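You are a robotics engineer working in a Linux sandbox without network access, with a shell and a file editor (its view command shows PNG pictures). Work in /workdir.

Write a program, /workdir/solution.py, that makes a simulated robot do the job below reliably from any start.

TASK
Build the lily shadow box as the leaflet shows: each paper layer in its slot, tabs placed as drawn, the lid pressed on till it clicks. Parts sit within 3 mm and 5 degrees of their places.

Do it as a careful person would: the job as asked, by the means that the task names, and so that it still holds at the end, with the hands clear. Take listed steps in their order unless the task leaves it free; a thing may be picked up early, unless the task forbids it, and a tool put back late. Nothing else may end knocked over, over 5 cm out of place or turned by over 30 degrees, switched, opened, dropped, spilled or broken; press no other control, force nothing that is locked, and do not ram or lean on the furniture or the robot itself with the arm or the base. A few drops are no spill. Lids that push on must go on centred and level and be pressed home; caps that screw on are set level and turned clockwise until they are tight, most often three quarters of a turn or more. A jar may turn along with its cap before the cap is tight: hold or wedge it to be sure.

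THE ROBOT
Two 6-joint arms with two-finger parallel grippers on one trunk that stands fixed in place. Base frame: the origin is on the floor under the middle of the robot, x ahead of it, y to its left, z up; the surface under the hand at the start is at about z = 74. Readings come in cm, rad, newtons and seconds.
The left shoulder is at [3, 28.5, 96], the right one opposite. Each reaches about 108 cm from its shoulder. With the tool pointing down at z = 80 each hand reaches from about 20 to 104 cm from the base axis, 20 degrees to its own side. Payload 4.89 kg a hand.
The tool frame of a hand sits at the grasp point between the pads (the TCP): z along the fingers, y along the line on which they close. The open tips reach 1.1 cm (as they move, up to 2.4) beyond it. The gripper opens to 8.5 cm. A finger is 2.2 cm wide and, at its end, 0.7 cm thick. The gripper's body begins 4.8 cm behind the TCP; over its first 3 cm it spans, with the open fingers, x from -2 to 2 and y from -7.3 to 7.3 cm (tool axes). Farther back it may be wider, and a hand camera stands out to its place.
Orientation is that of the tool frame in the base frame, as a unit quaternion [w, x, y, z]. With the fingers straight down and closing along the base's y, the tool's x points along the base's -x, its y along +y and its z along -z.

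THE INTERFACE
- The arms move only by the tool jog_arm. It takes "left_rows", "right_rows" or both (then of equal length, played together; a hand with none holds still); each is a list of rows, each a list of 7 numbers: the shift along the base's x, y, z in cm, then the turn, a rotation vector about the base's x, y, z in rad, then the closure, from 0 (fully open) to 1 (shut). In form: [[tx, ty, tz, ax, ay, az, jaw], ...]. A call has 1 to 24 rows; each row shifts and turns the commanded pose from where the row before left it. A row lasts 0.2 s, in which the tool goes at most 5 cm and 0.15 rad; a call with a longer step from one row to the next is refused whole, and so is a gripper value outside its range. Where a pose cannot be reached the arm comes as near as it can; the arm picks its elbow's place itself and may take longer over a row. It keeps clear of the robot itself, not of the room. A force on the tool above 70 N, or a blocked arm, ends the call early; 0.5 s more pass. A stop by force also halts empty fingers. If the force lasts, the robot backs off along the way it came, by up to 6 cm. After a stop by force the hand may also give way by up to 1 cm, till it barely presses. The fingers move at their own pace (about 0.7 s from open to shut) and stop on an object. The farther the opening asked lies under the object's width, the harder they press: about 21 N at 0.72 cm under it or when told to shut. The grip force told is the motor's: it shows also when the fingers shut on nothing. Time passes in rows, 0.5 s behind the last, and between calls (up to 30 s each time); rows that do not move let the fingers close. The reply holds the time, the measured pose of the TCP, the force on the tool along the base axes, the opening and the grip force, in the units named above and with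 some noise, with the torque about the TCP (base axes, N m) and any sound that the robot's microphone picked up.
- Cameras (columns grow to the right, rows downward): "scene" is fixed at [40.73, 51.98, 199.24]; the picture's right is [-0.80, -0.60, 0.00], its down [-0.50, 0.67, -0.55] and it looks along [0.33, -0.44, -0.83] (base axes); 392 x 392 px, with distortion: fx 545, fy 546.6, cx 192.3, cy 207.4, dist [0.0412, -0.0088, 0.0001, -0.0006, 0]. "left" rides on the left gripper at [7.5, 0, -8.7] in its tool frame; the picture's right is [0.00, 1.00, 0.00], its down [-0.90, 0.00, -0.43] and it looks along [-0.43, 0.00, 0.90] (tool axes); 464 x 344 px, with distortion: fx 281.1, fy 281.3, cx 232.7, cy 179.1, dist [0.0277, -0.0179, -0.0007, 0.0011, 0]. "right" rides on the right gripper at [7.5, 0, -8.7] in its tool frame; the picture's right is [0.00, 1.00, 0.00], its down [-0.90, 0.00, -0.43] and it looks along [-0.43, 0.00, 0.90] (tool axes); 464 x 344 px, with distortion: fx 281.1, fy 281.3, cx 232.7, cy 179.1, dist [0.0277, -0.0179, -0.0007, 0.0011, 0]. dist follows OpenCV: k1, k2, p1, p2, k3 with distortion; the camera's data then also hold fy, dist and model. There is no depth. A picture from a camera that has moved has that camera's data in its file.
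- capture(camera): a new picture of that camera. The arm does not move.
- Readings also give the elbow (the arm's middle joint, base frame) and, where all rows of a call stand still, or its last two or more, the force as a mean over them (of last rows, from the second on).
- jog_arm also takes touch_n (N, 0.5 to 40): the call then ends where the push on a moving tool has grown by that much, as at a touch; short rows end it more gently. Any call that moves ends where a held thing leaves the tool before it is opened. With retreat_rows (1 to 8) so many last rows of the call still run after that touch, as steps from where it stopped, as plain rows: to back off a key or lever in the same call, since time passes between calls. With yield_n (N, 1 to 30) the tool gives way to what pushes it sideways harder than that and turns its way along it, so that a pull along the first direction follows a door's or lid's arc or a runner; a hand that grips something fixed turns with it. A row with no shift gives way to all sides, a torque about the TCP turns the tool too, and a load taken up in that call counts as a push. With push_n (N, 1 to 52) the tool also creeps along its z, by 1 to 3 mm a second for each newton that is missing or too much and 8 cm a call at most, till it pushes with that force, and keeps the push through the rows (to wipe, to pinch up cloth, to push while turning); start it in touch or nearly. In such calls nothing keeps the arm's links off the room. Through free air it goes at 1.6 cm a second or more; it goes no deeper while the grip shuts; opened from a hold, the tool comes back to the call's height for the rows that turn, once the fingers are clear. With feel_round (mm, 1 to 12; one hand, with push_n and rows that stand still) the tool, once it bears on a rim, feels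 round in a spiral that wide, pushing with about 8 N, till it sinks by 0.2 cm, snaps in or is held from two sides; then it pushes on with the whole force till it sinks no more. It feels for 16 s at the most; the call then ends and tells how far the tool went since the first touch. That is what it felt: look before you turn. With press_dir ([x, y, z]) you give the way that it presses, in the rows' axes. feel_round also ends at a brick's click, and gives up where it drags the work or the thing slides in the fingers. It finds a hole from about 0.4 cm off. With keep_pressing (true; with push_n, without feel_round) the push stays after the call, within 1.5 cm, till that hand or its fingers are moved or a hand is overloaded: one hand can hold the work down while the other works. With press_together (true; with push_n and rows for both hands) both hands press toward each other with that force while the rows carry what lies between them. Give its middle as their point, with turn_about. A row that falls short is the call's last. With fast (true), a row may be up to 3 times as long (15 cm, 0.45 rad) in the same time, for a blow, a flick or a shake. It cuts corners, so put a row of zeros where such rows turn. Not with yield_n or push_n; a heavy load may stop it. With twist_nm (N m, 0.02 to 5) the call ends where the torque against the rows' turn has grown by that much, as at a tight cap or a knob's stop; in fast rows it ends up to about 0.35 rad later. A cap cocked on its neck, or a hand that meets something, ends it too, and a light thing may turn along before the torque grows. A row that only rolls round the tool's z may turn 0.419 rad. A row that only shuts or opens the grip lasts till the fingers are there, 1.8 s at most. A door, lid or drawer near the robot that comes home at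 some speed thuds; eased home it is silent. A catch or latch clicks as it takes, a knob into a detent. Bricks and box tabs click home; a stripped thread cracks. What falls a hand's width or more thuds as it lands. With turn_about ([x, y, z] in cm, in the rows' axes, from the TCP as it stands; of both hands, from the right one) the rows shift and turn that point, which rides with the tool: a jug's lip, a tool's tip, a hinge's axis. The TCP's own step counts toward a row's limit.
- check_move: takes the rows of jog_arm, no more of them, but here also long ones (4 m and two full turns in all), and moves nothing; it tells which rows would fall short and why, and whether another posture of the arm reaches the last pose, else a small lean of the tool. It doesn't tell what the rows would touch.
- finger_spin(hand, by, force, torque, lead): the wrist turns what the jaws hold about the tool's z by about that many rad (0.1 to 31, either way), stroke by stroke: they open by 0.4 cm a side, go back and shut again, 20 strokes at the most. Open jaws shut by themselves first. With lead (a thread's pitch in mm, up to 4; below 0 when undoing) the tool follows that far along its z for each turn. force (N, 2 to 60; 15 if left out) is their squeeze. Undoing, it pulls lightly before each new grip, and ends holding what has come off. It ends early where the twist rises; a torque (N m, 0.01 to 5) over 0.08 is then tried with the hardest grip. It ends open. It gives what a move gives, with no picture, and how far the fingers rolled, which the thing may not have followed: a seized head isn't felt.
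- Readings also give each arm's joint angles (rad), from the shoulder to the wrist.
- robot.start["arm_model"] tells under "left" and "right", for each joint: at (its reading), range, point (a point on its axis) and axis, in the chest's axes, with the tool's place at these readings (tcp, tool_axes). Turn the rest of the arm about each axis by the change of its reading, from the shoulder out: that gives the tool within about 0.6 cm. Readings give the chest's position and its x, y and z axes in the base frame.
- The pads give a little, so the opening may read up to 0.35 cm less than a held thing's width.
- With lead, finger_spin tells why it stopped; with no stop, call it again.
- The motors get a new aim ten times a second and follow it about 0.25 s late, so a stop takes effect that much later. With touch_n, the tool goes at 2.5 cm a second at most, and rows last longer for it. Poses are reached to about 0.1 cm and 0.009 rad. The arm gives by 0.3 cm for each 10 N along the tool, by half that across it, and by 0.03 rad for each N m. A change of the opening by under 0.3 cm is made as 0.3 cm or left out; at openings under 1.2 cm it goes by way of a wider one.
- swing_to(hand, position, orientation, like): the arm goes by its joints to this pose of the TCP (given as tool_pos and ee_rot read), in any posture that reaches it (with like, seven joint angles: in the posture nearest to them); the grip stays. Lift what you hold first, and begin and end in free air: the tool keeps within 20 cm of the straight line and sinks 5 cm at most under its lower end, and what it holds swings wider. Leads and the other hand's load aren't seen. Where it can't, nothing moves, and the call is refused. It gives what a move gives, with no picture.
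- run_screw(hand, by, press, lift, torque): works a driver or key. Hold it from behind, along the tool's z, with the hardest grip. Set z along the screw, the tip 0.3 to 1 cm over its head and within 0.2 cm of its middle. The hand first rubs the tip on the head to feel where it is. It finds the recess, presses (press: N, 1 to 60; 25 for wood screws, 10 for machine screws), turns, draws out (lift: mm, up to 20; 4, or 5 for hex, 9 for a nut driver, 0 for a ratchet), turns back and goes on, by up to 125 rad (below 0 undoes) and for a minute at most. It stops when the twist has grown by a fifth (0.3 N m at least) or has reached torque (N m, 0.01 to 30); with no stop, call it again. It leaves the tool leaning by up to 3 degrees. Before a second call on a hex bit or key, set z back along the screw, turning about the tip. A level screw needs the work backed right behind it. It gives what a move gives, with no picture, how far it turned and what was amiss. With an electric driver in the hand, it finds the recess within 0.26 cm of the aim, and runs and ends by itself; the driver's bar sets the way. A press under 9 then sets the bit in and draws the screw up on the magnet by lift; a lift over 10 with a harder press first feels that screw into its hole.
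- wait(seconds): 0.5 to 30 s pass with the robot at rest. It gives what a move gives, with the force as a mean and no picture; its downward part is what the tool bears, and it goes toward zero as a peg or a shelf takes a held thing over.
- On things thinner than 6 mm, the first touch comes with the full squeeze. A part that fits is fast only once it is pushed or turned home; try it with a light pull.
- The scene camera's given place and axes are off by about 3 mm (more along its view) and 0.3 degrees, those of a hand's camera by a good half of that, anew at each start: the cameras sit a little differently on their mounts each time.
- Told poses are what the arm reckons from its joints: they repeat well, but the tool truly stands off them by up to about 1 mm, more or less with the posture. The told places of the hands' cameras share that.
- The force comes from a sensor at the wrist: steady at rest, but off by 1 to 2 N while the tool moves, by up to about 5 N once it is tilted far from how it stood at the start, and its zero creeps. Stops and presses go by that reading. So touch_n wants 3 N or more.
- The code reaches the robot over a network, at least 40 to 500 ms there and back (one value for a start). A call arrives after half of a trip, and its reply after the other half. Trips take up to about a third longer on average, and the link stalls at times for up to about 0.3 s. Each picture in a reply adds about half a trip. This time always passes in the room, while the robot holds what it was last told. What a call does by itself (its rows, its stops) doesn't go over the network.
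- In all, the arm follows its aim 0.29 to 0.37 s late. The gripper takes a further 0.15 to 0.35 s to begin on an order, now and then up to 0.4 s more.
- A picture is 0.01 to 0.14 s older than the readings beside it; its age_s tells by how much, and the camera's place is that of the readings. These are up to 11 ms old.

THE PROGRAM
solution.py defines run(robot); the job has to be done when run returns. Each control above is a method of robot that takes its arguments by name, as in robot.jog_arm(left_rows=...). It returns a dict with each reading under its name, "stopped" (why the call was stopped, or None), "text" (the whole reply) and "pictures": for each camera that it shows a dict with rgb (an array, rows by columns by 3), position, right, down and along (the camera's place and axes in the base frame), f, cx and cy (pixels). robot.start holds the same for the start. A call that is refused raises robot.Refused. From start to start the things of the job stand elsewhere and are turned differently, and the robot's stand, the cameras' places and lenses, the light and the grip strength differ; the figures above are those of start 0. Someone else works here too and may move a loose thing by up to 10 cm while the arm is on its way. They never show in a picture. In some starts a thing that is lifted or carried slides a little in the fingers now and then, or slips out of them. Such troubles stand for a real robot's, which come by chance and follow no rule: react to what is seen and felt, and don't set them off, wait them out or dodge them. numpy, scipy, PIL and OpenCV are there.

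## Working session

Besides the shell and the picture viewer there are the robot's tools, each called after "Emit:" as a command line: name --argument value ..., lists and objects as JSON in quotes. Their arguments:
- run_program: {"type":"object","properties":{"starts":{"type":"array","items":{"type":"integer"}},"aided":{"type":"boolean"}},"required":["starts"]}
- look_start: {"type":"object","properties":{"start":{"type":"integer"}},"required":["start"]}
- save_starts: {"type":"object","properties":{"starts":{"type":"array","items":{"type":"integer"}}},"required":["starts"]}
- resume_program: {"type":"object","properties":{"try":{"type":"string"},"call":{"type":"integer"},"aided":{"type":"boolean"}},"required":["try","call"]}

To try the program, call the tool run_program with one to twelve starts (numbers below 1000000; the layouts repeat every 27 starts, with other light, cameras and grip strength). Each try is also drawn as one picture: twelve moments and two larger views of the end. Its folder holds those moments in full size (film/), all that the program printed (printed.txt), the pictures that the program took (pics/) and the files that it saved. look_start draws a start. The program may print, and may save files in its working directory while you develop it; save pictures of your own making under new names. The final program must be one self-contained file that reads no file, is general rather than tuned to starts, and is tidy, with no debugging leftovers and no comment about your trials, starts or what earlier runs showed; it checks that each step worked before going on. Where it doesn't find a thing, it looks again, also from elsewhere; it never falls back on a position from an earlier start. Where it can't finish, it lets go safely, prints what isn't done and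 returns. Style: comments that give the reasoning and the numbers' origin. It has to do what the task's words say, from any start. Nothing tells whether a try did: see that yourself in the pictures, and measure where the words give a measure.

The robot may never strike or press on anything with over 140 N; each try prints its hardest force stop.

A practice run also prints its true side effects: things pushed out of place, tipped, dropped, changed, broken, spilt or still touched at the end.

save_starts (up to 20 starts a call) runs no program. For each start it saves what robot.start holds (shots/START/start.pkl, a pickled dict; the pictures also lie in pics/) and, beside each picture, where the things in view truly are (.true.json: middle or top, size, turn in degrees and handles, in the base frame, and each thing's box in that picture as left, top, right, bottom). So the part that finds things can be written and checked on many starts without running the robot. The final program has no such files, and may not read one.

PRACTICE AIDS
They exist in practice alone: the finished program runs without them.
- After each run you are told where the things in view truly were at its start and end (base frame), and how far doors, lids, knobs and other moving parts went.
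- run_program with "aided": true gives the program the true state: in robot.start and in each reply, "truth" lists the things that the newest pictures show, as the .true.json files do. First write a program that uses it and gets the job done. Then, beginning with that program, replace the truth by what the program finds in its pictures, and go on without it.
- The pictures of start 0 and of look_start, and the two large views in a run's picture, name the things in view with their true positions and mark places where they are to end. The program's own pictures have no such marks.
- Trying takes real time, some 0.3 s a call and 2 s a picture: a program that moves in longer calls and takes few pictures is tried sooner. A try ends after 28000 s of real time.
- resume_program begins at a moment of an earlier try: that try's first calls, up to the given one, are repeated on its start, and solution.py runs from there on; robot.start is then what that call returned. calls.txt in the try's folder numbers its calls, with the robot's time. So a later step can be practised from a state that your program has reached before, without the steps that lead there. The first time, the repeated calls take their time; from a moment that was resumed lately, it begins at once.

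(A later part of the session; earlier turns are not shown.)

View /workdir/view/a.png

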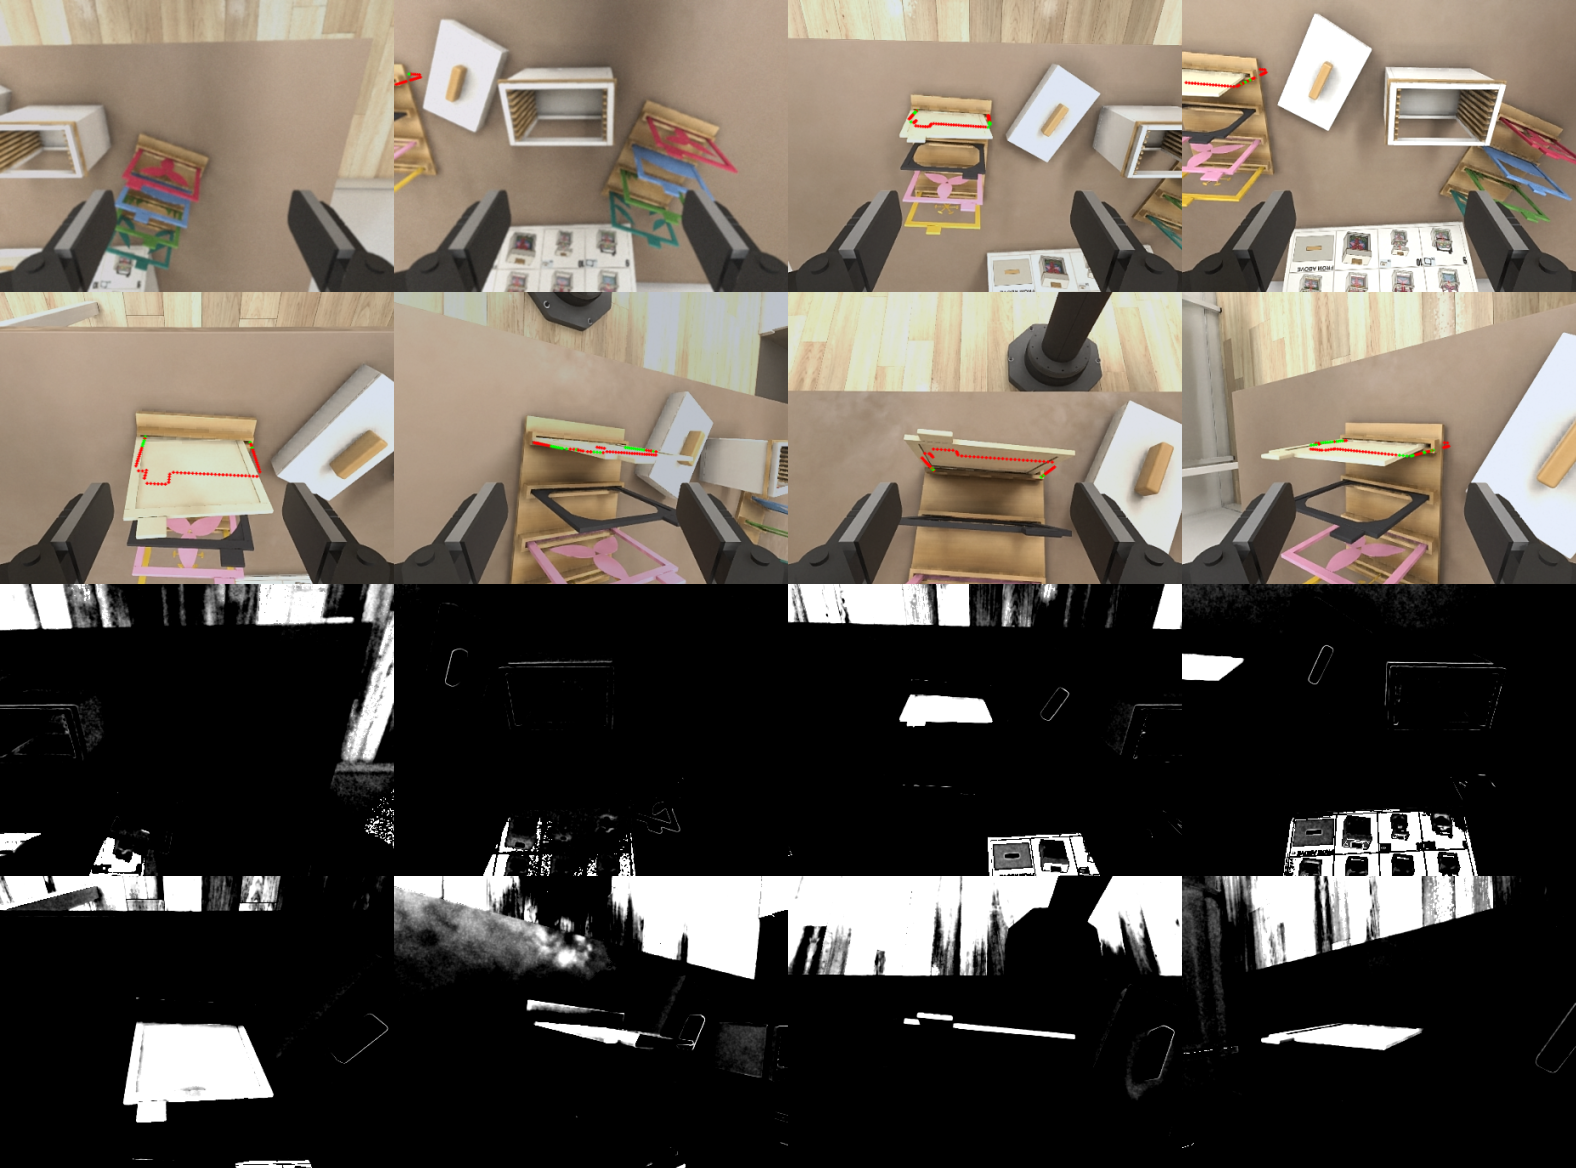

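```bash
cd /workdir; wc -l src/*.py dev/hook.py dev/drop.py; cat src/10_geometry.py src/20_shapes.py
```

```text
    74 src/10_geometry.py
   216 src/20_shapes.py
   411 src/30_vision.py
   201 src/40_arm.py
   215 src/45_grips.py
   124 src/50_plan.py
   648 src/60_job.py
    61 dev/hook.py
    24 dev/drop.py
  1974 total
import functools
import itertools
from collections import namedtuple

import cv2
import numpy as np
from scipy.ndimage import gaussian_filter
from scipy.optimize import linear_sum_assignment
from scipy.spatial.transform import Rotation

# ----------------------------------------------------------------------------------------------
# Poses are 4x4 matrices in cm; angles are in rad.
# ----------------------------------------------------------------------------------------------
X, Y, Z = np.eye(3)


def unit(v):
    return np.asarray(v, float) / np.linalg.norm(v)


def pose(position=(0, 0, 0), turn=(0, 0, 0)):
    """Pose from a position and a rotation vector."""
    T = np.eye(4)
    T[:3, :3] = Rotation.from_rotvec(turn).as_matrix()
    T[:3, 3] = position
    return T


def frame(position, x, z):
    """Pose with the given z axis and its x axis as near as possible to the given one."""
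    z = unit(z)
    x = unit(x - z * np.dot(x, z))
    T = np.eye(4)
    T[:3] = np.column_stack([x, np.cross(z, x), z, position])
    return T


def shifted(T, by):
    """The pose moved along the base axes."""
    return pose(by) @ T


def inverse(T):
    return np.linalg.inv(T)


def apply(T, points):
    return np.asarray(points, float) @ T[:3, :3].T + T[:3, 3]


def step(A, B):
    """Shift and rotation vector, in base axes, that lead from pose A to pose B."""
    return B[:3, 3] - A[:3, 3], Rotation.from_matrix(B[:3, :3] @ A[:3, :3].T).as_rotvec()


def gap(A, B):
    """Distance and angle between two poses."""
    shift, turn = step(A, B)
    return np.linalg.norm(shift), np.linalg.norm(turn)


def yaw_of(T):
    return np.arctan2(T[1, 0], T[0, 0])


def wrap(angle):
    return (angle + np.pi) % (2 * np.pi) - np.pi


def all_of(*axes):
    """All combinations of the axes' values, one a row."""
    return np.stack(np.meshgrid(*axes, indexing="ij"), -1).reshape(-1, len(axes)).astype(float)


# ----------------------------------------------------------------------------------------------
# The kit. Sizes (cm) are measured from close pictures of the parts.
# Box, lid and rack: origin under the middle, z up, x along the layers, front (window) toward -y.
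# Layer: origin over the middle at the height of the tab's top, x to the right, y up, z to the front.
# ----------------------------------------------------------------------------------------------
TABLE_Z = 74.0
WORK_DEPTH = 95.0       # the leaflet stands farther away than this
BOX_HALF, BOX_INNER, BOX_HEIGHT, BOX_FLOOR = (7.51, 4.41), (6.71, 3.8), 12.8, 1.0
BAND_HALF, BAND_Z = (7.85, 4.75), (11.4, 12.0)      # the wooden band on which the lid comes to rest
WINDOW_HALF, WINDOW_BOTTOM = 5.9, 1.8
SLOT_PITCH = 0.9
LID_HALF, LID_HEIGHT, LID_WALL, HANDLE_HALF, HANDLE_TOP = (7.85, 4.75), 3.4, 0.3, (3.0, 0.7), 5.8
RACK_HALF, RACK_PLATE, RAIL_HALF, RAIL_TOP = (7.8, 11.85), 0.5, (7.5, 0.74), 2.2
RACK_PITCH, RACK_FLOOR, RAIL_WALL = 6.0, 0.8, 0.4
LAYER_HALF, LAYER_HEIGHT, LAYER_THICK, BAR, TAB_HALF, TAB_HEIGHT = 6.6, 13.6, 0.4, 0.9, 1.2, 1.8

# Steps 2 to 9 of the leaflet: from the back wall to the window, each with the place of its tab
# as seen through the window.
TABS = {"cream": 4.2, "blue": 1.4, "teal": -1.4, "pink": -4.2,
        "red": 4.2, "yellow": 1.4, "green": -1.4, "black": -4.2}
# Rectangles (x from, x to, y from, y to), mirrored in x, that cover the thin picture in each frame.
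PICTURES = {"cream": [(0, 5.7, -12.7, -2.7)],
            "blue": [(0, 5.7, -12.7, -7.0)],
            "teal": [(1.8, 5.7, -12.2, -6.0), (1.8, 3.4, -6.0, -3.8)],
            "pink": [(0, 1.6, -7.5, -2.7), (0, 4.7, -10.5, -7.5)],
            "red": [(0, 4.7, -8.3, -5.0), (0, 1.6, -12.7, -8.3)],
            "yellow": [(0, 2.3, -10.0, -5.5), (0, 0.2, -12.7, -10.0)],
            "green": [(1.4, 5.4, -12.7, -8.8)],
            "black": [(2.8, 5.7, -5.4, -2.7), (2.8, 5.7, -12.7, -10.0)]}
UPRIGHT = frame((0, 0, 0), X, -Y)       # a layer that stands in box or rack, facing the front
FACINGS = np.eye(4), pose(turn=np.pi * Y)

# Colours relative to the table's, which takes out light and white balance:
# log(red / green), log(blue / green), green.
COLOURS = {"table": (0.0, 0.0, 0.9), "white": (-0.13, 0.15, 1.45), "wood": (0.06, -0.22, 1.15),
           "cream": (-0.11, 0.0, 1.5), "black": (-0.1, 0.2, 0.33), "yellow": (0.0, -0.8, 1.35),
           "pink": (0.15, 0.29, 1.2), "red": (1.0, 0.5, 0.4), "blue": (-0.45, 0.48, 0.85),
           "teal": (-0.9, 0.07, 0.75), "green": (-0.55, -0.6, 0.85)}


def cuboid(half, z):
    return np.array([-half[0], -half[1], z[0]]), np.array([half[0], half[1], z[1]])


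def outline(half, spacing):
    """Points along a rectangle round the origin."""
    xs, ys = (np.linspace(-h, h, int(2 * h / spacing) + 2) for h in half)
    return [(x, y) for x in xs for y in (ys[0], ys[-1])] + [(x, y) for x in (xs[0], xs[-1]) for y in ys[1:-1]]


def grid(half, spacing):
    """Points that fill a rectangle round the origin."""
    return list(itertools.product(*(np.linspace(-h, h, int(2 * h / spacing) + 2) for h in half)))


def walls(half, thick, z):
    """Four cuboids, inside a rectangle round the origin."""
    return [np.sort([[*corner, z[0]], [*(corner - 2 * t * half - n * thick), z[1]]], axis=0)
            for n, t in ((X[:2], Y[:2]), (-X[:2], Y[:2]), (Y[:2], X[:2]), (-Y[:2], X[:2]))
            for corner in [(n + t) * half]]


def skin(solids, spacing):
    """Points on the faces of cuboids."""
    points = []
    for low, high in solids:
        block = np.stack(np.meshgrid(*(np.linspace(a, b, int((b - a) / spacing) + 2) for a, b in zip(low, high))), -1)
        points.append(block[((block == low) | (block == high)).any(axis=-1)])
    return np.concatenate(points)


class Shape:
    """What is known of a part: the cuboids that it is made of (pieces), fewer that do for hiding
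    things (solids), edges to fit, and colour marks (point, colour, weight) for the coarse search."""

    def __init__(self):
        self.pieces, self.solids, self.marks = [], [], []
        self.edges = np.zeros((0, 4, 3))        # point, direction, normal of face 1 and of face 2
        self.cues, self.creases = np.array([], str), np.array([], bool)

    def points(self):
        return skin(self.pieces, 0.5)

    def middle(self):
        return (self.points.min(axis=0) + self.points.max(axis=0)) / 2

    def add_edge(self, a, b, face1, face2, cue, crease=False):
        """The cue names the image feature that is higher on face 1 than beyond the edge. A crease
        shows whenever face 1 does; other edges are used only where they are the part's outline."""
        a, b = np.array(a, float), np.array(b, float)
        length = np.linalg.norm(b - a)
        spots = np.linspace(0.3, length - 0.3, max(int(length / 0.4), 1))
        rows = [(a + unit(b - a) * s, unit(b - a), face1, face2) for s in spots]
        self.edges = np.concatenate([self.edges, rows])
        self.cues = np.append(self.cues, [cue] * len(rows))
        self.creases = np.append(self.creases, [crease] * len(rows))

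    def add_solid(self, low, high, cue=None, skip=()):
        """A cuboid and, with a cue, its edges except those of the faces whose normals are in skip."""
        self.solids.append((np.array(low, float), np.array(high, float)))
        if cue is None:
            return
        for i, j, k in ((0, 1, 2), (0, 2, 1), (1, 2, 0)):
            for si, sj in itertools.product((-1, 1), repeat=2):
                faces = si * np.eye(3)[i], sj * np.eye(3)[j]
                if high[k] - low[k] < 1 or any(f @ s > 0 for f in faces for s in skip):
                    continue
                a = np.where(faces[0] + faces[1] > 0, high, low)
                self.add_edge(a, a + np.eye(3)[k] * (high[k] - low[k]), *faces, cue)

    def add_marks(self, points, z, colour, weight):
        self.marks += [(np.array([x, y, z]), colour, weight / len(points)) for x, y in points]


def sides(half, z):
    """Ends and outward normal of the four sides of a level rectangle."""
    for n, t in ((X, Y), (-X, Y), (Y, X), (-Y, X)):
        middle, along = n * [*half, 0] + z * Z, t * [*half, 0]
        yield middle - along, middle + along, n


def box_shape():
    s = Shape()
    (x, y), (xi, yi), top = BOX_HALF, BOX_INNER, BOX_HEIGHT
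    sides_of_box = walls(BOX_HALF, np.subtract(BOX_HALF, BOX_INNER), (0, top))
    s.pieces = sides_of_box + walls(BAND_HALF, 0.3, BAND_Z)
    s.solids = sides_of_box + [cuboid(BAND_HALF, BAND_Z)]
    for a, b, n in sides(BOX_HALF, top):
        s.add_edge(a, b, Z, n, "light")
    for a, b, n in sides(BOX_INNER, top):
        s.add_edge(a, b, Z, -n, "light", crease=True)
    for a, b, n in sides(BOX_HALF, BAND_Z[1]):
        s.add_edge(a, b, n, -Z, "cold", crease=True)
    for a, b, n in sides(BOX_HALF, 0):
        s.add_edge(a, b, n, -Z, "light", crease=True)
    for sx, sy in itertools.product((-1, 1), repeat=2):
        s.add_edge((sx * x, sy * y, 0.5), (sx * x, sy * y, BAND_Z[0] - 0.5), sx * X, sy * Y, "light")
    # A bright ring at the rim's height, darker on both sides of it, over walls that hide the table.
    s.add_marks(outline(((x + xi) / 2, (y + yi) / 2), 1.0), top, "light", 2.0)
    s.add_marks(outline((x + 0.7, y + 0.7), 1.0), top, "light", -1.0)
    s.add_marks(outline((xi - 0.6, yi - 0.6), 1.0), top, "light", -1.0)
    s.add_marks(outline(BOX_INNER, 3.0), 6.0, "table", -0.3)
    return s


def lid_shape():
    s = Shape()
    s.add_solid(*cuboid(LID_HALF, (0, LID_HEIGHT)), "light")
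    s.add_solid(*cuboid(HANDLE_HALF, (LID_HEIGHT, HANDLE_TOP)))
    s.pieces = walls(LID_HALF, LID_WALL, (0, LID_HEIGHT)) + [cuboid(LID_HALF, (LID_HEIGHT - 0.4, LID_HEIGHT)), s.solids[1]]
    s.add_marks(outline(np.subtract(LID_HALF, 0.7), 1.0), LID_HEIGHT, "white", 1.0)
    s.add_marks(outline(np.add(LID_HALF, 0.7), 1.0), LID_HEIGHT, "white", -0.8)
    s.add_marks(grid(np.subtract(HANDLE_HALF, 0.4), 0.6), HANDLE_TOP, "wood", 0.6)
    return s


def layer_shape(name):
    s = Shape()
    half, tab = LAYER_THICK / 2, TABS[name]
    s.add_solid((-LAYER_HALF, -LAYER_HEIGHT, -half), (LAYER_HALF, -TAB_HEIGHT, half), name)
    s.add_solid((tab - TAB_HALF, -TAB_HEIGHT, -half), (tab + TAB_HALF, 0, half), name, skip=[-Y])
    middle, reach = (LAYER_HEIGHT + TAB_HEIGHT) / 2, (LAYER_HEIGHT - TAB_HEIGHT) / 2
    s.pieces = [bar - middle * Y for bar in walls((LAYER_HALF, reach), BAR, (-half, half))] + [s.solids[1]]
    s.pieces += [np.sort([[sign * x0, y0, -0.05], [sign * x1, y1, 0.05]], axis=0)
                 for x0, x1, y0, y1 in PICTURES[name] for sign in (1, -1)]
    for inset, weight in ((BAR / 2, 1.0), (-0.5, -1.0)):    # on the frame, and beside it
        ring = outline((LAYER_HALF - inset, reach - inset), 1.0)
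        s.add_marks([(x, y - middle) for x, y in ring], 0, name, weight)
    for side, weight in ((1, 0.2), (-1, -0.2)):             # the tab tells front from back
        s.add_marks([(side * tab + x, y - TAB_HEIGHT / 2) for x, y in grid((0.8, 0.5), 0.8)], 0, name, weight)
    window = np.subtract(grid((LAYER_HALF - 1.6, reach - 1.6), 1.6), (0, middle))
    outside = np.min([np.max([x0 - abs(window[:, 0]), abs(window[:, 0]) - x1, y0 - window[:, 1], window[:, 1] - y1], axis=0)
                      for x0, x1, y0, y1 in PICTURES[name]], axis=0)
    s.add_marks(window[outside < 0], 0, name, 0.3)          # the picture tells up from down
    s.add_marks(window[outside > 0.3], 0, name, -0.3)
    return s


LAYERS = {name: layer_shape(name) for name in TABS}


def in_rack(place):
    """Pose of a layer in the rack's frame; places count from the front."""
    return pose((0, (place - 1.5) * RACK_PITCH, RACK_FLOOR + LAYER_HEIGHT)) @ UPRIGHT


def in_box(name):
    """Pose of a layer that is home, in the box's frame."""
    slot = list(TABS).index(name)
    return pose((0, (3.5 - slot) * SLOT_PITCH, BOX_FLOOR + LAYER_HEIGHT)) @ UPRIGHT


def rack_shape(filled):
    """A rack with layers in these places."""
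    s = Shape()
    s.add_solid(*cuboid(RACK_HALF, (0, RACK_PLATE)))
    s.pieces = s.solids[:1]
    for a, b, n in sides(RACK_HALF, RACK_PLATE):
        s.add_edge(a, b, Z, n, "warm", crease=True)
    for place in range(4):
        along = in_rack(place)[1, 3] * Y
        s.add_solid(*np.add(cuboid(RAIL_HALF, (RACK_PLATE, RAIL_TOP)), along))
        s.pieces += [wall + along for wall in walls(RAIL_HALF, RAIL_WALL, (RACK_PLATE, RAIL_TOP))]
    s.add_marks(outline(np.subtract(RACK_HALF, 0.7), 1.5), RACK_PLATE, "wood", 1.0)
    s.add_marks(outline(np.add(RACK_HALF, 0.8), 1.5), RACK_PLATE, "wood", -1.0)
    for place in filled:
        y, top = in_rack(place)[1, 3], RACK_FLOOR + LAYER_HEIGHT - TAB_HEIGHT
        bar = np.linspace(-6, 6, 9)
        s.add_marks([(x, y) for x in bar], top - 0.4, "paper", 0.4)
        s.add_marks([(x, y + dy) for x in bar for dy in (-1.5, 1.5)], top + 0.6, "paper", -0.2)
        s.add_marks([(x, y) for x in (-6.15, 6.15)], top - 4, "paper", 0.15)
    return s
```

```bash
cd /workdir; head -c 29000 src/30_vision.py
```

```text
# ----------------------------------------------------------------------------------------------
# Seeing: a coarse search by colour, then a fit of the parts' edges in one or more pictures.
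# ----------------------------------------------------------------------------------------------
# How far things may be off a guess, along and about x, y and z:
ON_TABLE = (0.6, 0.6, 0.05, 0, 0, 0.05)             # a thing that stands on the table,
ANYHOW = (0.6, 0.6, 0.6, 0.1, 0.1, 0.1)             # one that has fallen,
NEARLY = (0.2, 0.2, 0.2, 0.015, 0.015, 0.015)       # one that was fitted before,
IN_RACK = (0.25, 0.05, 0.4, 0.03, 0.02, 0)          # a layer that leans in its rail,
IN_HAND = (0.5, 0, 0.3, 0, 0.08, 0)                 # a thing that lies flat between the pads (tool axes),
MOUNT = (0.2, 0.2, 0.4, 0.004, 0.004, 0.004)        # a camera on its mount,
SWAY = (0.07, 0.07, 0.07, 0.0007, 0.0007, 0.0007)   # and the arm under it, in one picture.
TAB_SHOWS = 0.22    # see tab_shows
FOUND = 0.55        # a part that is where the fit puts it has a support of 0.7 or more


class Guess:
    """A pose to be fitted, with how far it may be off (0: not at all) along and about the axes
    of a pivot, which is the pose itself unless another is given."""

    def __init__(self, T, spread=(0,) * 6, pivot=None):
        self.place(T, spread, pivot)

    def place(self, T, spread=(0,) * 6, pivot=None):
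        self.prior = T if pivot is None else pivot
        self.offset, self.spread, self.change = inverse(self.prior) @ T, np.array(spread, float), np.zeros(6)

    @property
    def pivot(self):
        return self.prior @ pose(self.change[:3], self.change[3:])

    @property
    def T(self):
        return self.pivot @ self.offset


class Body(Guess):
    """A part at a guessed pose. After a fit, support is the share of its edges in view that were
    found where the pose puts them, and seen is the length of those in pixels."""

    def __init__(self, shape, T, spread=(0,) * 6, pivot=None):
        super().__init__(T, spread, pivot)
        self.shape, self.support, self.seen = shape, 0.0, 0.0

    @property
    def points(self):
        return apply(self.T, self.shape.points)

    @property
    def middle(self):
        return apply(self.T, self.shape.middle)


class Camera:
    """How a camera sits off its told place, and the colour in which it last showed the table."""

    def __init__(self):
        self.mount, self.table_tint = Guess(np.eye(4)), None


def gripper_solids(width):
    """Hull of a gripper in its tool frame: the two pads, finger links, body, wrist, camera."""
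    tip, solids = tip_reach(width), []
    for half, thick, back in ((1.1, 0.7, 0), (1.5, 2.0, 1.8), (1.3, 4.0, 4.3)):
        for sign in (1, -1):
            corners = [-half, sign * width / 2, tip - 7.5], [half, sign * (width / 2 + thick), tip - back]
            solids.append(np.sort(corners, axis=0))
    return np.array(solids + [cuboid((2.0, 3.1 + width / 2), (-7.8, -4.8)), cuboid((4.0, 4.0), (-30, -9.5)),
                              ((2.0, -3.0, -12.0), (10.0, 3.0, -7.5))])


def tip_reach(width):
    """How far the finger tips stand beyond the TCP: 2.4 cm shut, 1.1 cm open, on an arc between."""
    return 2.4 - 1.3 * (width / 8.5) ** 2.5


def hidden(points, eye, T, solids):
    """Which of the points are hidden from the eye by cuboids given in the frame T."""
    back = inverse(T)
    points = apply(back, points)
    rays = apply(back, eye) - points + 1e-9
    out = np.zeros(len(points), bool)
    for low, high in solids:
        a, b = (low - points) / rays, (high - points) / rays
        enter, leave = np.minimum(a, b).max(axis=1), np.maximum(a, b).min(axis=1)
        out |= (enter < leave) & (leave > 0) & (enter < 1)
    return out


def sample(image, uv):
    uv = np.asarray(uv, np.float32)
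    return cv2.remap(image, uv[..., 0], uv[..., 1], cv2.INTER_CUBIC, borderMode=cv2.BORDER_REPLICATE)


class View:
    """A picture, its camera, and the grippers ([(tool pose, opening)]) that may be in the way."""

    def __init__(self, picture, camera, grippers):
        self.told = frame(picture["position"], np.array(picture["right"]), picture["along"])
        self.mount = camera.mount
        self.sway = Guess(np.eye(4), SWAY)
        self.focal = np.array([picture["f"], picture.get("fy", picture["f"])])
        self.centre = np.array([picture["cx"], picture["cy"]])
        self.distortion = picture.get("dist", np.zeros(5))
        self.blockers = [(T, gripper_solids(width)[:-1] + [[-0.2], [0.2]]) for T, width in grippers]
        rgb = np.asarray(picture["rgb"], np.float32) + 2
        self.size = np.array(rgb.shape[1::-1])
        red, blue, green = camera.table_tint = self.table_tint(rgb, camera.table_tint)
        self.image = rgb / np.exp(5 * green + np.array([red, 0, blue], np.float32)).astype(np.float32)
        self.glare = rgb.max(axis=-1) > 248
        self.features = {}

    @property
    def T(self):
        return self.told @ self.mount.T @ self.sway.T

    def project(self, points):
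        """Pixels of base-frame points, and which of them lie in the picture."""
        p = apply(inverse(self.T), points)
        depth = np.maximum(p[..., 2], 0.1)
        x, y = np.clip(p[..., 0] / depth, -1.5, 1.5), np.clip(p[..., 1] / depth, -1.5, 1.5)
        k1, k2, p1, p2, k3 = self.distortion
        r2 = x * x + y * y
        radial = 1 + r2 * (k1 + r2 * (k2 + r2 * k3))
        uv = self.centre + self.focal * np.stack([x * radial + 2 * p1 * x * y + p2 * (r2 + 2 * x * x),
                                                  y * radial + p1 * (r2 + 2 * y * y) + 2 * p2 * x * y], -1)
        return uv, (p[..., 2] > 2) & ((uv > 2) & (uv < self.size - 3)).all(axis=-1)

    def sees(self, points, bodies=()):
        """Which points lie in the picture and behind neither a gripper nor one of the bodies."""
        ok = self.project(points)[1]
        eye = self.T[:3, 3]
        for T, solids in self.blockers:
            ok[ok] = ~hidden(points[ok], eye, T, solids)
        for body in bodies:
            behind = np.flatnonzero(ok)[hidden(points[ok], eye, body.T, body.shape.solids)]
            if len(behind):
                ok[behind] = ~hidden(points[behind], eye, body.T, body.shape.pieces)
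        return ok

    def table_tint(self, rgb, last):
        """The commonest colour where the table top is in the picture, as log(red / green),
        log(blue / green) and a fifth of log(green). A camera keeps its colour cast, so after its
        first picture, which shows mostly bare table, only colours near the last one count."""
        points = all_of(np.arange(64, 100, 0.7), np.arange(-55, 55, 0.7), [TABLE_Z])
        uv, inside = self.project(points)
        uv = np.round(uv[inside]).astype(int)
        pixels = cv2.GaussianBlur(rgb, (0, 0), 1)
        logs = np.log(pixels[uv[:, 1], uv[:, 0]] if len(uv) > 200 else pixels[::8, ::8].reshape(-1, 3))
        tints = np.column_stack([logs[:, 0] - logs[:, 1], logs[:, 2] - logs[:, 1], 0.2 * logs[:, 1]])
        if last is not None:
            tints = tints[(np.abs(tints - last) < (0.06, 0.06, 0.12)).all(axis=1)]
            if len(tints) < 30:
                return last
        tries = tints[::len(tints) // 100 + 1]
        for _ in range(4):
            weights = np.exp(-((tints - tries[:, None]) ** 2).sum(axis=2) / (2 * 0.03 ** 2))
            tries = weights @ tints / weights.sum(axis=1, keepdims=True)
        return tries[weights.sum(axis=1).argmax()]

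    def feature(self, name):
        """An image that is high where the picture is light, warm, cold, or of one of the COLOURS."""
        if not self.features:
            r, g, b = np.moveaxis(cv2.GaussianBlur(self.image, (0, 0), 0.6), -1, 0)
            warm = 3 * (r - b) / (r + b)
            self.features = {"light": np.minimum((g + b) / 2, 1.8), "warm": warm, "cold": -warm}
            tint = np.stack([np.log(r / g), np.log(b / g), np.log(g)], -1)
            odds = {}
            for colour, (rg, bg, level) in COLOURS.items():
                # Strong colours fade with blur and glare, so they get a wider range than pale ones.
                spread = 0.06 + 0.22 * np.hypot(rg + 0.07, bg - 0.07)
                off = (tint - [rg, bg, np.log(level)]) / [spread, spread, 0.35]
                odds[colour] = np.exp(-0.5 * (off ** 2).sum(axis=-1))
            total = sum(odds.values()) + 0.02
            self.features.update({colour: (o / total).astype(np.float32) for colour, o in odds.items()})
            self.features["glare"] = self.features["white"] * self.glare
            self.features["cream"] += self.features["glare"]      # overexposed, cream looks white
            self.features["paper"] = sum(self.features[colour] for colour in TABS)
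        return self.features[name]

    def shows(self, colour, whites=()):
        """An image that is 1 where the colour is the likeliest one. Glare on the white bodies isn't cream."""
        image = self.feature(colour)
        if colour == "cream":
            known = np.zeros_like(image)
            for body in whites:
                cv2.fillConvexPoly(known, cv2.convexHull(self.project(body.points)[0].astype(np.int32)), 1)
            image = image - self.feature("glare") * cv2.dilate(known, np.ones((5, 5)))
        return np.clip(3 * image - 0.9, 0, 1)


def search(shape, views, base, half, angles, count=1, apart=2, cell=0.5):
    """Slide the shape's marks over the xy plane of `base` (+-half) and turn them about its z.
    Returns the best distinct places as [(score, pose)]."""
    margin = int(max(np.hypot(*p[:2]) for p, _, _ in shape.marks) / cell) + 2
    nx, ny = (int(h / cell) for h in half)
    xs, ys = (np.arange(-n - margin, n + margin + 1) * cell for n in (nx, ny))
    plane = np.stack([*np.meshgrid(xs, ys, indexing="ij"), np.zeros((len(xs), len(ys)))], -1)
    maps = {}
    for z in {p[2] for p, _, _ in shape.marks}:
        points = apply(base, plane + z * Z)
        looks = [(v, v.project(points)[0], v.sees(points.reshape(-1, 3)).reshape(plane.shape[:2])) for v in views]
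        seen = sum(ok.astype(np.float32) for _, _, ok in looks)
        for colour in {c for p, c, _ in shape.marks if p[2] == z}:
            # Out of sight counts as plain table.
            plain = float(colour in ("light", "table"))
            total = sum((sample(v.feature(colour), uv) - plain) * ok for v, uv, ok in looks)
            maps[z, colour] = total / np.maximum(seen, 1)
    scores = np.zeros((len(angles), 2 * nx + 1, 2 * ny + 1), np.float32)
    for score, angle in zip(scores, angles):
        turn = pose(turn=angle * Z)[:2, :2]
        for p, colour, weight in shape.marks:
            i, j = margin + np.round(turn @ p[:2] / cell).astype(int)
            score += weight * maps[p[2], colour][i:i + 2 * nx + 1, j:j + 2 * ny + 1]
    found, apart = [], int(apart / cell)
    for _ in range(count):
        k, i, j = np.unravel_index(scores.argmax(), scores.shape)
        found.append((float(scores[k, i, j]), base @ pose(((i - nx) * cell, (j - ny) * cell, 0), angles[k] * Z)))
        scores[:, max(i - apart, 0):i + apart + 1, max(j - apart, 0):j + apart + 1] = -9
    return found


def search_space(shape, views, middle, half, scenery, whites, guesses, count=8, cell=0.5):
    """Poses for a part that may lie anyhow within +-half of a point. Each cell of that space is
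    rated by how many of the views that see it show the part's colour there; the marks are then
    moved through the cells from many random beginnings. Returns the best poses, and the guesses,
    as [(score, pose)]."""
    axes = [np.arange(m - h, m + h, cell) for m, h in zip(middle, half)] + [TABLE_Z + np.arange(-0.8, 29, cell)]
    cells, size = all_of(*axes), np.array([len(axis) for axis in axes])
    marks, colours, weights = map(np.array, zip(*shape.marks))
    ratings = {colour: np.zeros(len(cells), np.float32) for colour in dict.fromkeys(colours)}
    looks = [(uv.astype(np.float32).reshape(size[0], -1, 2), inside) for uv, inside in (v.project(cells) for v in views)]
    for colour, rating in ratings.items():
        shows = np.array([sample(v.shows(colour, whites), uv).ravel() * inside for v, (uv, inside) in zip(views, looks)])
        some = (shows.sum(axis=0) > 0.25 * np.sum([inside for _, inside in looks], axis=0)) & (cells[:, 2] > TABLE_Z - 0.5)
        seen = np.array([v.sees(cells[some], scenery) for v in views])
        rating[some] = ((shows[:, some] * seen).sum(axis=0) / np.maximum(seen.sum(axis=0) + 0.5, 2.5)) ** 2
    first = np.array([list(ratings).index(colour) for colour in colours]) * len(cells)
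    own = marks[weights > 0]
    centre, rng = own.mean(axis=0), np.random.default_rng(0)
    corners = np.concatenate([all_of(*np.transpose(solid)) for solid in shape.solids]) - centre

    def rate(turns, places, blur):
        """Scores of these poses of the marks' centre, after lifting them out of the table."""
        places[:, 2] = np.maximum(places[:, 2], TABLE_Z - (turns[:, 2] @ corners.T).min(axis=1))
        spots = (marks - centre) @ turns.transpose(0, 2, 1) + places[:, None]
        index = np.clip(np.rint((spots - cells[0]) / cell).astype(int), 0, size - 1)
        return blurred[blur][first + index @ (size[1] * size[2], size[2], 1)] @ weights

    def climb(turns, places, blur, stride):
        scores = rate(turns, places, blur)
        for stride in np.geomspace(stride, stride / 4, 80):
            new = (Rotation.from_rotvec(rng.normal(0, stride / 8, places.shape)).as_matrix() @ turns,
                   places + rng.normal(0, stride, places.shape))
            new_scores = rate(*new, blur)
            better = new_scores > scores
            turns[better], places[better], scores[better] = new[0][better], new[1][better], new_scores[better]
        return turns, places, scores

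    def best(turns, places, scores, count, apart):
        chosen = []
        for k in np.argsort(-scores):
            if len(chosen) < count and all(np.linalg.norm(places[k] - places[j]) + 7 * np.abs(turns[k] - turns[j]).max()
                                           > apart for j in chosen):
                chosen.append(k)
        return turns[chosen], places[chosen], scores[chosen]

    blurred = {blur: np.concatenate([gaussian_filter(r.reshape(size), blur / cell).ravel() for r in ratings.values()])
               for blur in (0.6, 0.2)}
    odds = ratings[colours[0]].astype(float) ** 2 + 1e-12
    # A fallen part mostly stands about as it was held (the first guess), or lies on a face.
    quarters, many = Rotation.create_group("O").as_matrix(), 7000
    turns = np.concatenate([Rotation.from_quat(rng.normal(size=(many, 4))).as_matrix(),
                            Rotation.from_rotvec(rng.normal(0, 0.3, (many, 3))).as_matrix() @ guesses[0][:3, :3],
                            Rotation.from_rotvec(rng.uniform(0, 7, (many, 1)) * Z).as_matrix() @ rng.choice(quarters, many)])
    places = cells[rng.choice(len(cells), len(turns), p=odds / odds.sum())]
    places -= np.einsum("nij,nj->ni", turns, rng.choice(own, len(turns)) - centre)
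    keep = np.argsort(-rate(turns, places, 0.6))[:600]
    turns, places, _ = best(*climb(turns[keep], places[keep], 0.6, 0.9), 16, 3)
    # A part that fits one way nearly fits when turned over or by a quarter, so try all those.
    turns, places = (turns[:, None] @ quarters).reshape(-1, 3, 3), places.repeat(len(quarters), axis=0)
    found = best(*climb(turns, places, 0.2, 0.35), count, 2)
    return ([(score, frame(place - R @ centre, R[:, 0], R[:, 2])) for R, place, score in zip(*found)]
            + [(rate(T[None, :3, :3], apply(T, [centre]), 0.2)[0], T) for T in guesses])


def find_edges(view, body, others, reach):
    """Look across each visible edge sample of the body, within reach pixels, for the edge in the
    picture. Returns the samples' points, outward normals in the picture, the offsets found along
    these, their weights (0 where nothing was found) and the edge length that each stands for."""
    shape, T = body.shape, body.T
    points = apply(T, shape.edges[:, 0])
    along, face1, face2 = (shape.edges[:, k] @ T[:3, :3].T for k in (1, 2, 3))
    to_eye = view.T[:3, 3] - points
    to_eye /= np.linalg.norm(to_eye, axis=1, keepdims=True)
    shows1, shows2 = (face1 * to_eye).sum(axis=1), (face2 * to_eye).sum(axis=1)
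    use = np.where(shape.creases, shows1 > 0.15, shows1 * shows2 < 0)
    use[use] = view.sees((points + 0.06 * (face1 + face2) + 0.3 * to_eye)[use], [body, *others])
    outward = np.where(shape.creases[:, None], face2, face1 + face2)[use]
    points, along, cues = points[use], along[use], shape.cues[use]
    if not len(points):
        return points, np.zeros((0, 2)), *np.zeros((3, 0))
    uv = view.project(points)[0]
    tangent = view.project(points + 0.4 * along)[0] - uv
    length = np.linalg.norm(tangent, axis=1)
    tangent /= length[:, None] + 1e-9
    normal = tangent[:, ::-1] * [1, -1]
    normal *= np.sign(((view.project(points + 0.1 * outward)[0] - uv) * normal).sum(axis=1))[:, None]

    offsets = np.arange(-reach - 1, reach + 1.01, 0.5)
    lines = [uv[:, None] + offsets[:, None] * normal[:, None] + s * tangent[:, None] for s in (-1.2, 0, 1.2)]
    if reach > 2:       # far from the answer, only an edge of the right kind will do
        profile = np.zeros(lines[0].shape[:2])
        for cue in set(cues):
            profile[cues == cue] = np.mean([sample(view.feature(cue), line[cues == cue]) for line in lines], axis=0)
        slope = profile[:, :-2] - profile[:, 2:]
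    else:               # near it, the plain colour change places the edge without bias
        profile = np.mean([sample(view.image, line) for line in lines], axis=0)
        slope = np.linalg.norm(profile[:, :-2] - profile[:, 2:], axis=-1)
    offsets = offsets[2:-2]
    before, middle, after = slope[:, :-2], slope[:, 1:-1], slope[:, 2:]
    peaks = np.where((middle >= before) & (middle > after), middle, 0) * np.exp(-(offsets / reach) ** 2 / 2)
    best = np.arange(len(points)), peaks.argmax(axis=1)
    before, middle, after = before[best], middle[best], after[best]
    offset = offsets[best[1]] + np.clip(0.25 * (after - before) / (2 * middle - before - after + 1e-9), -0.5, 0.5)
    weight = np.clip((peaks[best] - 0.025) / 0.1, 0, 1)     # camera grain gives slopes up to about 0.025
    return points, normal, offset, weight, np.minimum(length, 5)


def fit(views, bodies, scenery=(), reaches=(8, 6, 4, 3, 2, 1.5, 1.5)):
    """Move the bodies and cameras, as far as their spreads allow, till the bodies' edges lie on
    the pictures' (robust Gauss-Newton). The scenery only hides things."""
    guesses = list({id(g): g for g in [*bodies, *(v.mount for v in views), *(v.sway for v in views)]}.values())
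    column = {id(g): slice(6 * k, 6 * k + 6) for k, g in enumerate(guesses)}
    stiffness = np.concatenate([1 / np.maximum(g.spread, 1e-7) ** 2 for g in guesses])
    for reach in reaches:
        rows, offsets, weights, lengths, owners = [], [], [], [], []
        for view, (index, body) in itertools.product(views, enumerate(bodies)):
            others = [b for b in [*bodies, *scenery] if b is not body]
            points, normal, offset, weight, length = find_edges(view, body, others, reach)
            seen, own = apply(inverse(view.T), points), apply(inverse(body.pivot), points)
            # How the edge moves along its normal in the picture as the point moves before the camera.
            pull = np.column_stack([normal, -(normal * seen[:, :2]).sum(axis=1) / seen[:, 2]])
            pull *= view.focal[0] / seen[:, 2:]
            own_pull = pull @ view.T[:3, :3].T @ body.pivot[:3, :3]
            row = np.zeros((len(points), len(stiffness)))
            row[:, column[id(body)]] = np.hstack([own_pull, np.cross(own, own_pull)])
            row[:, column[id(view.mount)]] = row[:, column[id(view.sway)]] = -np.hstack([pull, np.cross(seen, pull)])
            for table, values in zip((rows, offsets, weights, lengths, owners),
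                                     (row, offset, weight, length, np.full(len(points), index))):
                table.append(values)
        rows, offsets, weights, lengths, owners = map(np.concatenate, (rows, offsets, weights, lengths, owners))
        so_far, move = np.concatenate([g.change for g in guesses]), np.zeros(len(stiffness))
        for scale in np.geomspace(reach, 0.25 * reach, 5):
            trust = weights * lengths / (1 + ((offsets - rows @ move) / scale) ** 2) ** 2
            move = np.linalg.solve((rows.T * trust) @ rows + np.diag(stiffness),
                                   rows.T @ (trust * offsets) - stiffness * so_far)
        for g in guesses:
            g.change = g.change + move[column[id(g)]]
    hits = (np.abs(offsets - rows @ move) < 0.7) * np.minimum(2 * weights, 1) * lengths
    for index, body in enumerate(bodies):
        body.seen = hits[owners == index].sum()
        body.support = body.seen / max(lengths[owners == index].sum(), 1)


def tab_shows(name, T, views, scenery):
    """How clearly the views agree on the layer's colour at the tab of a layer at T, and not just above it.
    That is 0.3 or more where the layer is there, 0.2 at most if it is a slot off, raised or turned round."""

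    def colour_at(heights):
        points = apply(T, all_of(TABS[name] + np.array([-0.7, 0, 0.7]), heights, [0]))
        shares = [sample(v.feature(name), v.project(points)[0][None]).mean() for v in views if v.sees(points, scenery).all()]
        return np.quantile(shares, 0.25) ** 2 if len(shares) > 1 else 0

    return colour_at((-1.1, -0.5)) - colour_at((0.8, 1.3))


def window_in_front(views, box, scenery):
    """Above 0 if the window is on the side of the box that its pose calls the front. Across the
    window's border the colour changes by 0.3 of the table's or more, on the back wall by 0.1 at most."""
    border = [((sign * WINDOW_HALF, z), (-sign, 0)) for sign in (1, -1) for z in np.linspace(2.6, 10.2, 10)]
    border += [((x, WINDOW_BOTTOM), (0, 1)) for x in np.linspace(-5, 5, 12)]
    spots, inward = np.moveaxis(np.array(border), 1, 0)
    vote = 0.0
    for view, sign, y in itertools.product(views, (1, -1), (BOX_HALF[1] + 0.05, BOX_INNER[1] - 0.05)):
        pair = [apply(box.T, np.insert(spots + d * inward, 1, -sign * y, axis=1)) for d in (0.45, -0.4)]
        inside, outside = (sample(view.image, view.project(points)[0][None])[0] for points in pair)
        seen = view.sees(pair[0], [box, *scenery]) & view.sees(pair[1], [box, *scenery])
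        vote += sign * (np.minimum(np.linalg.norm(inside - outside, axis=1), 0.4) - 0.2)[seen].sum()
    return vote


def table_edges(views):
    """The x of the table's front edge and the y of its right and left edges: the lines along which
    the colour changes most steadily. An edge that doesn't show counts as at the end of the view."""

    def edge(across, along, axes):
        points = all_of(across, along, [TABLE_Z])[:, axes].reshape(len(across), len(along), 3)
        change, seen = np.zeros((2, len(across) - 4))
        for view in views:
            colours = sample(view.image, view.project(points)[0])
            ok = view.sees(points.reshape(-1, 3)).reshape(points.shape[:2])
            ok = ok[4:] & ok[:-4]
            change += (np.minimum(np.linalg.norm(colours[4:] - colours[:-4], axis=-1), 0.2) * ok).sum(axis=1)
            seen += ok.sum(axis=1)
        change = change / np.maximum(seen, 15)
        best = np.argmax(change > 0.9 * change.max()) if change.max() > 0.12 else np.flatnonzero(seen >= 15)[-1]
        return across[best + 2]

    # Each is looked for from the table outward.
    front = edge(np.arange(72, 48, -0.5), np.arange(-50, 50, 1.0), [0, 1, 2])
    return front, *(edge(sign * np.arange(52, 75, 0.5), front + np.arange(2, 25, 0.5), [1, 0, 2]) for sign in (-1, 1))
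```

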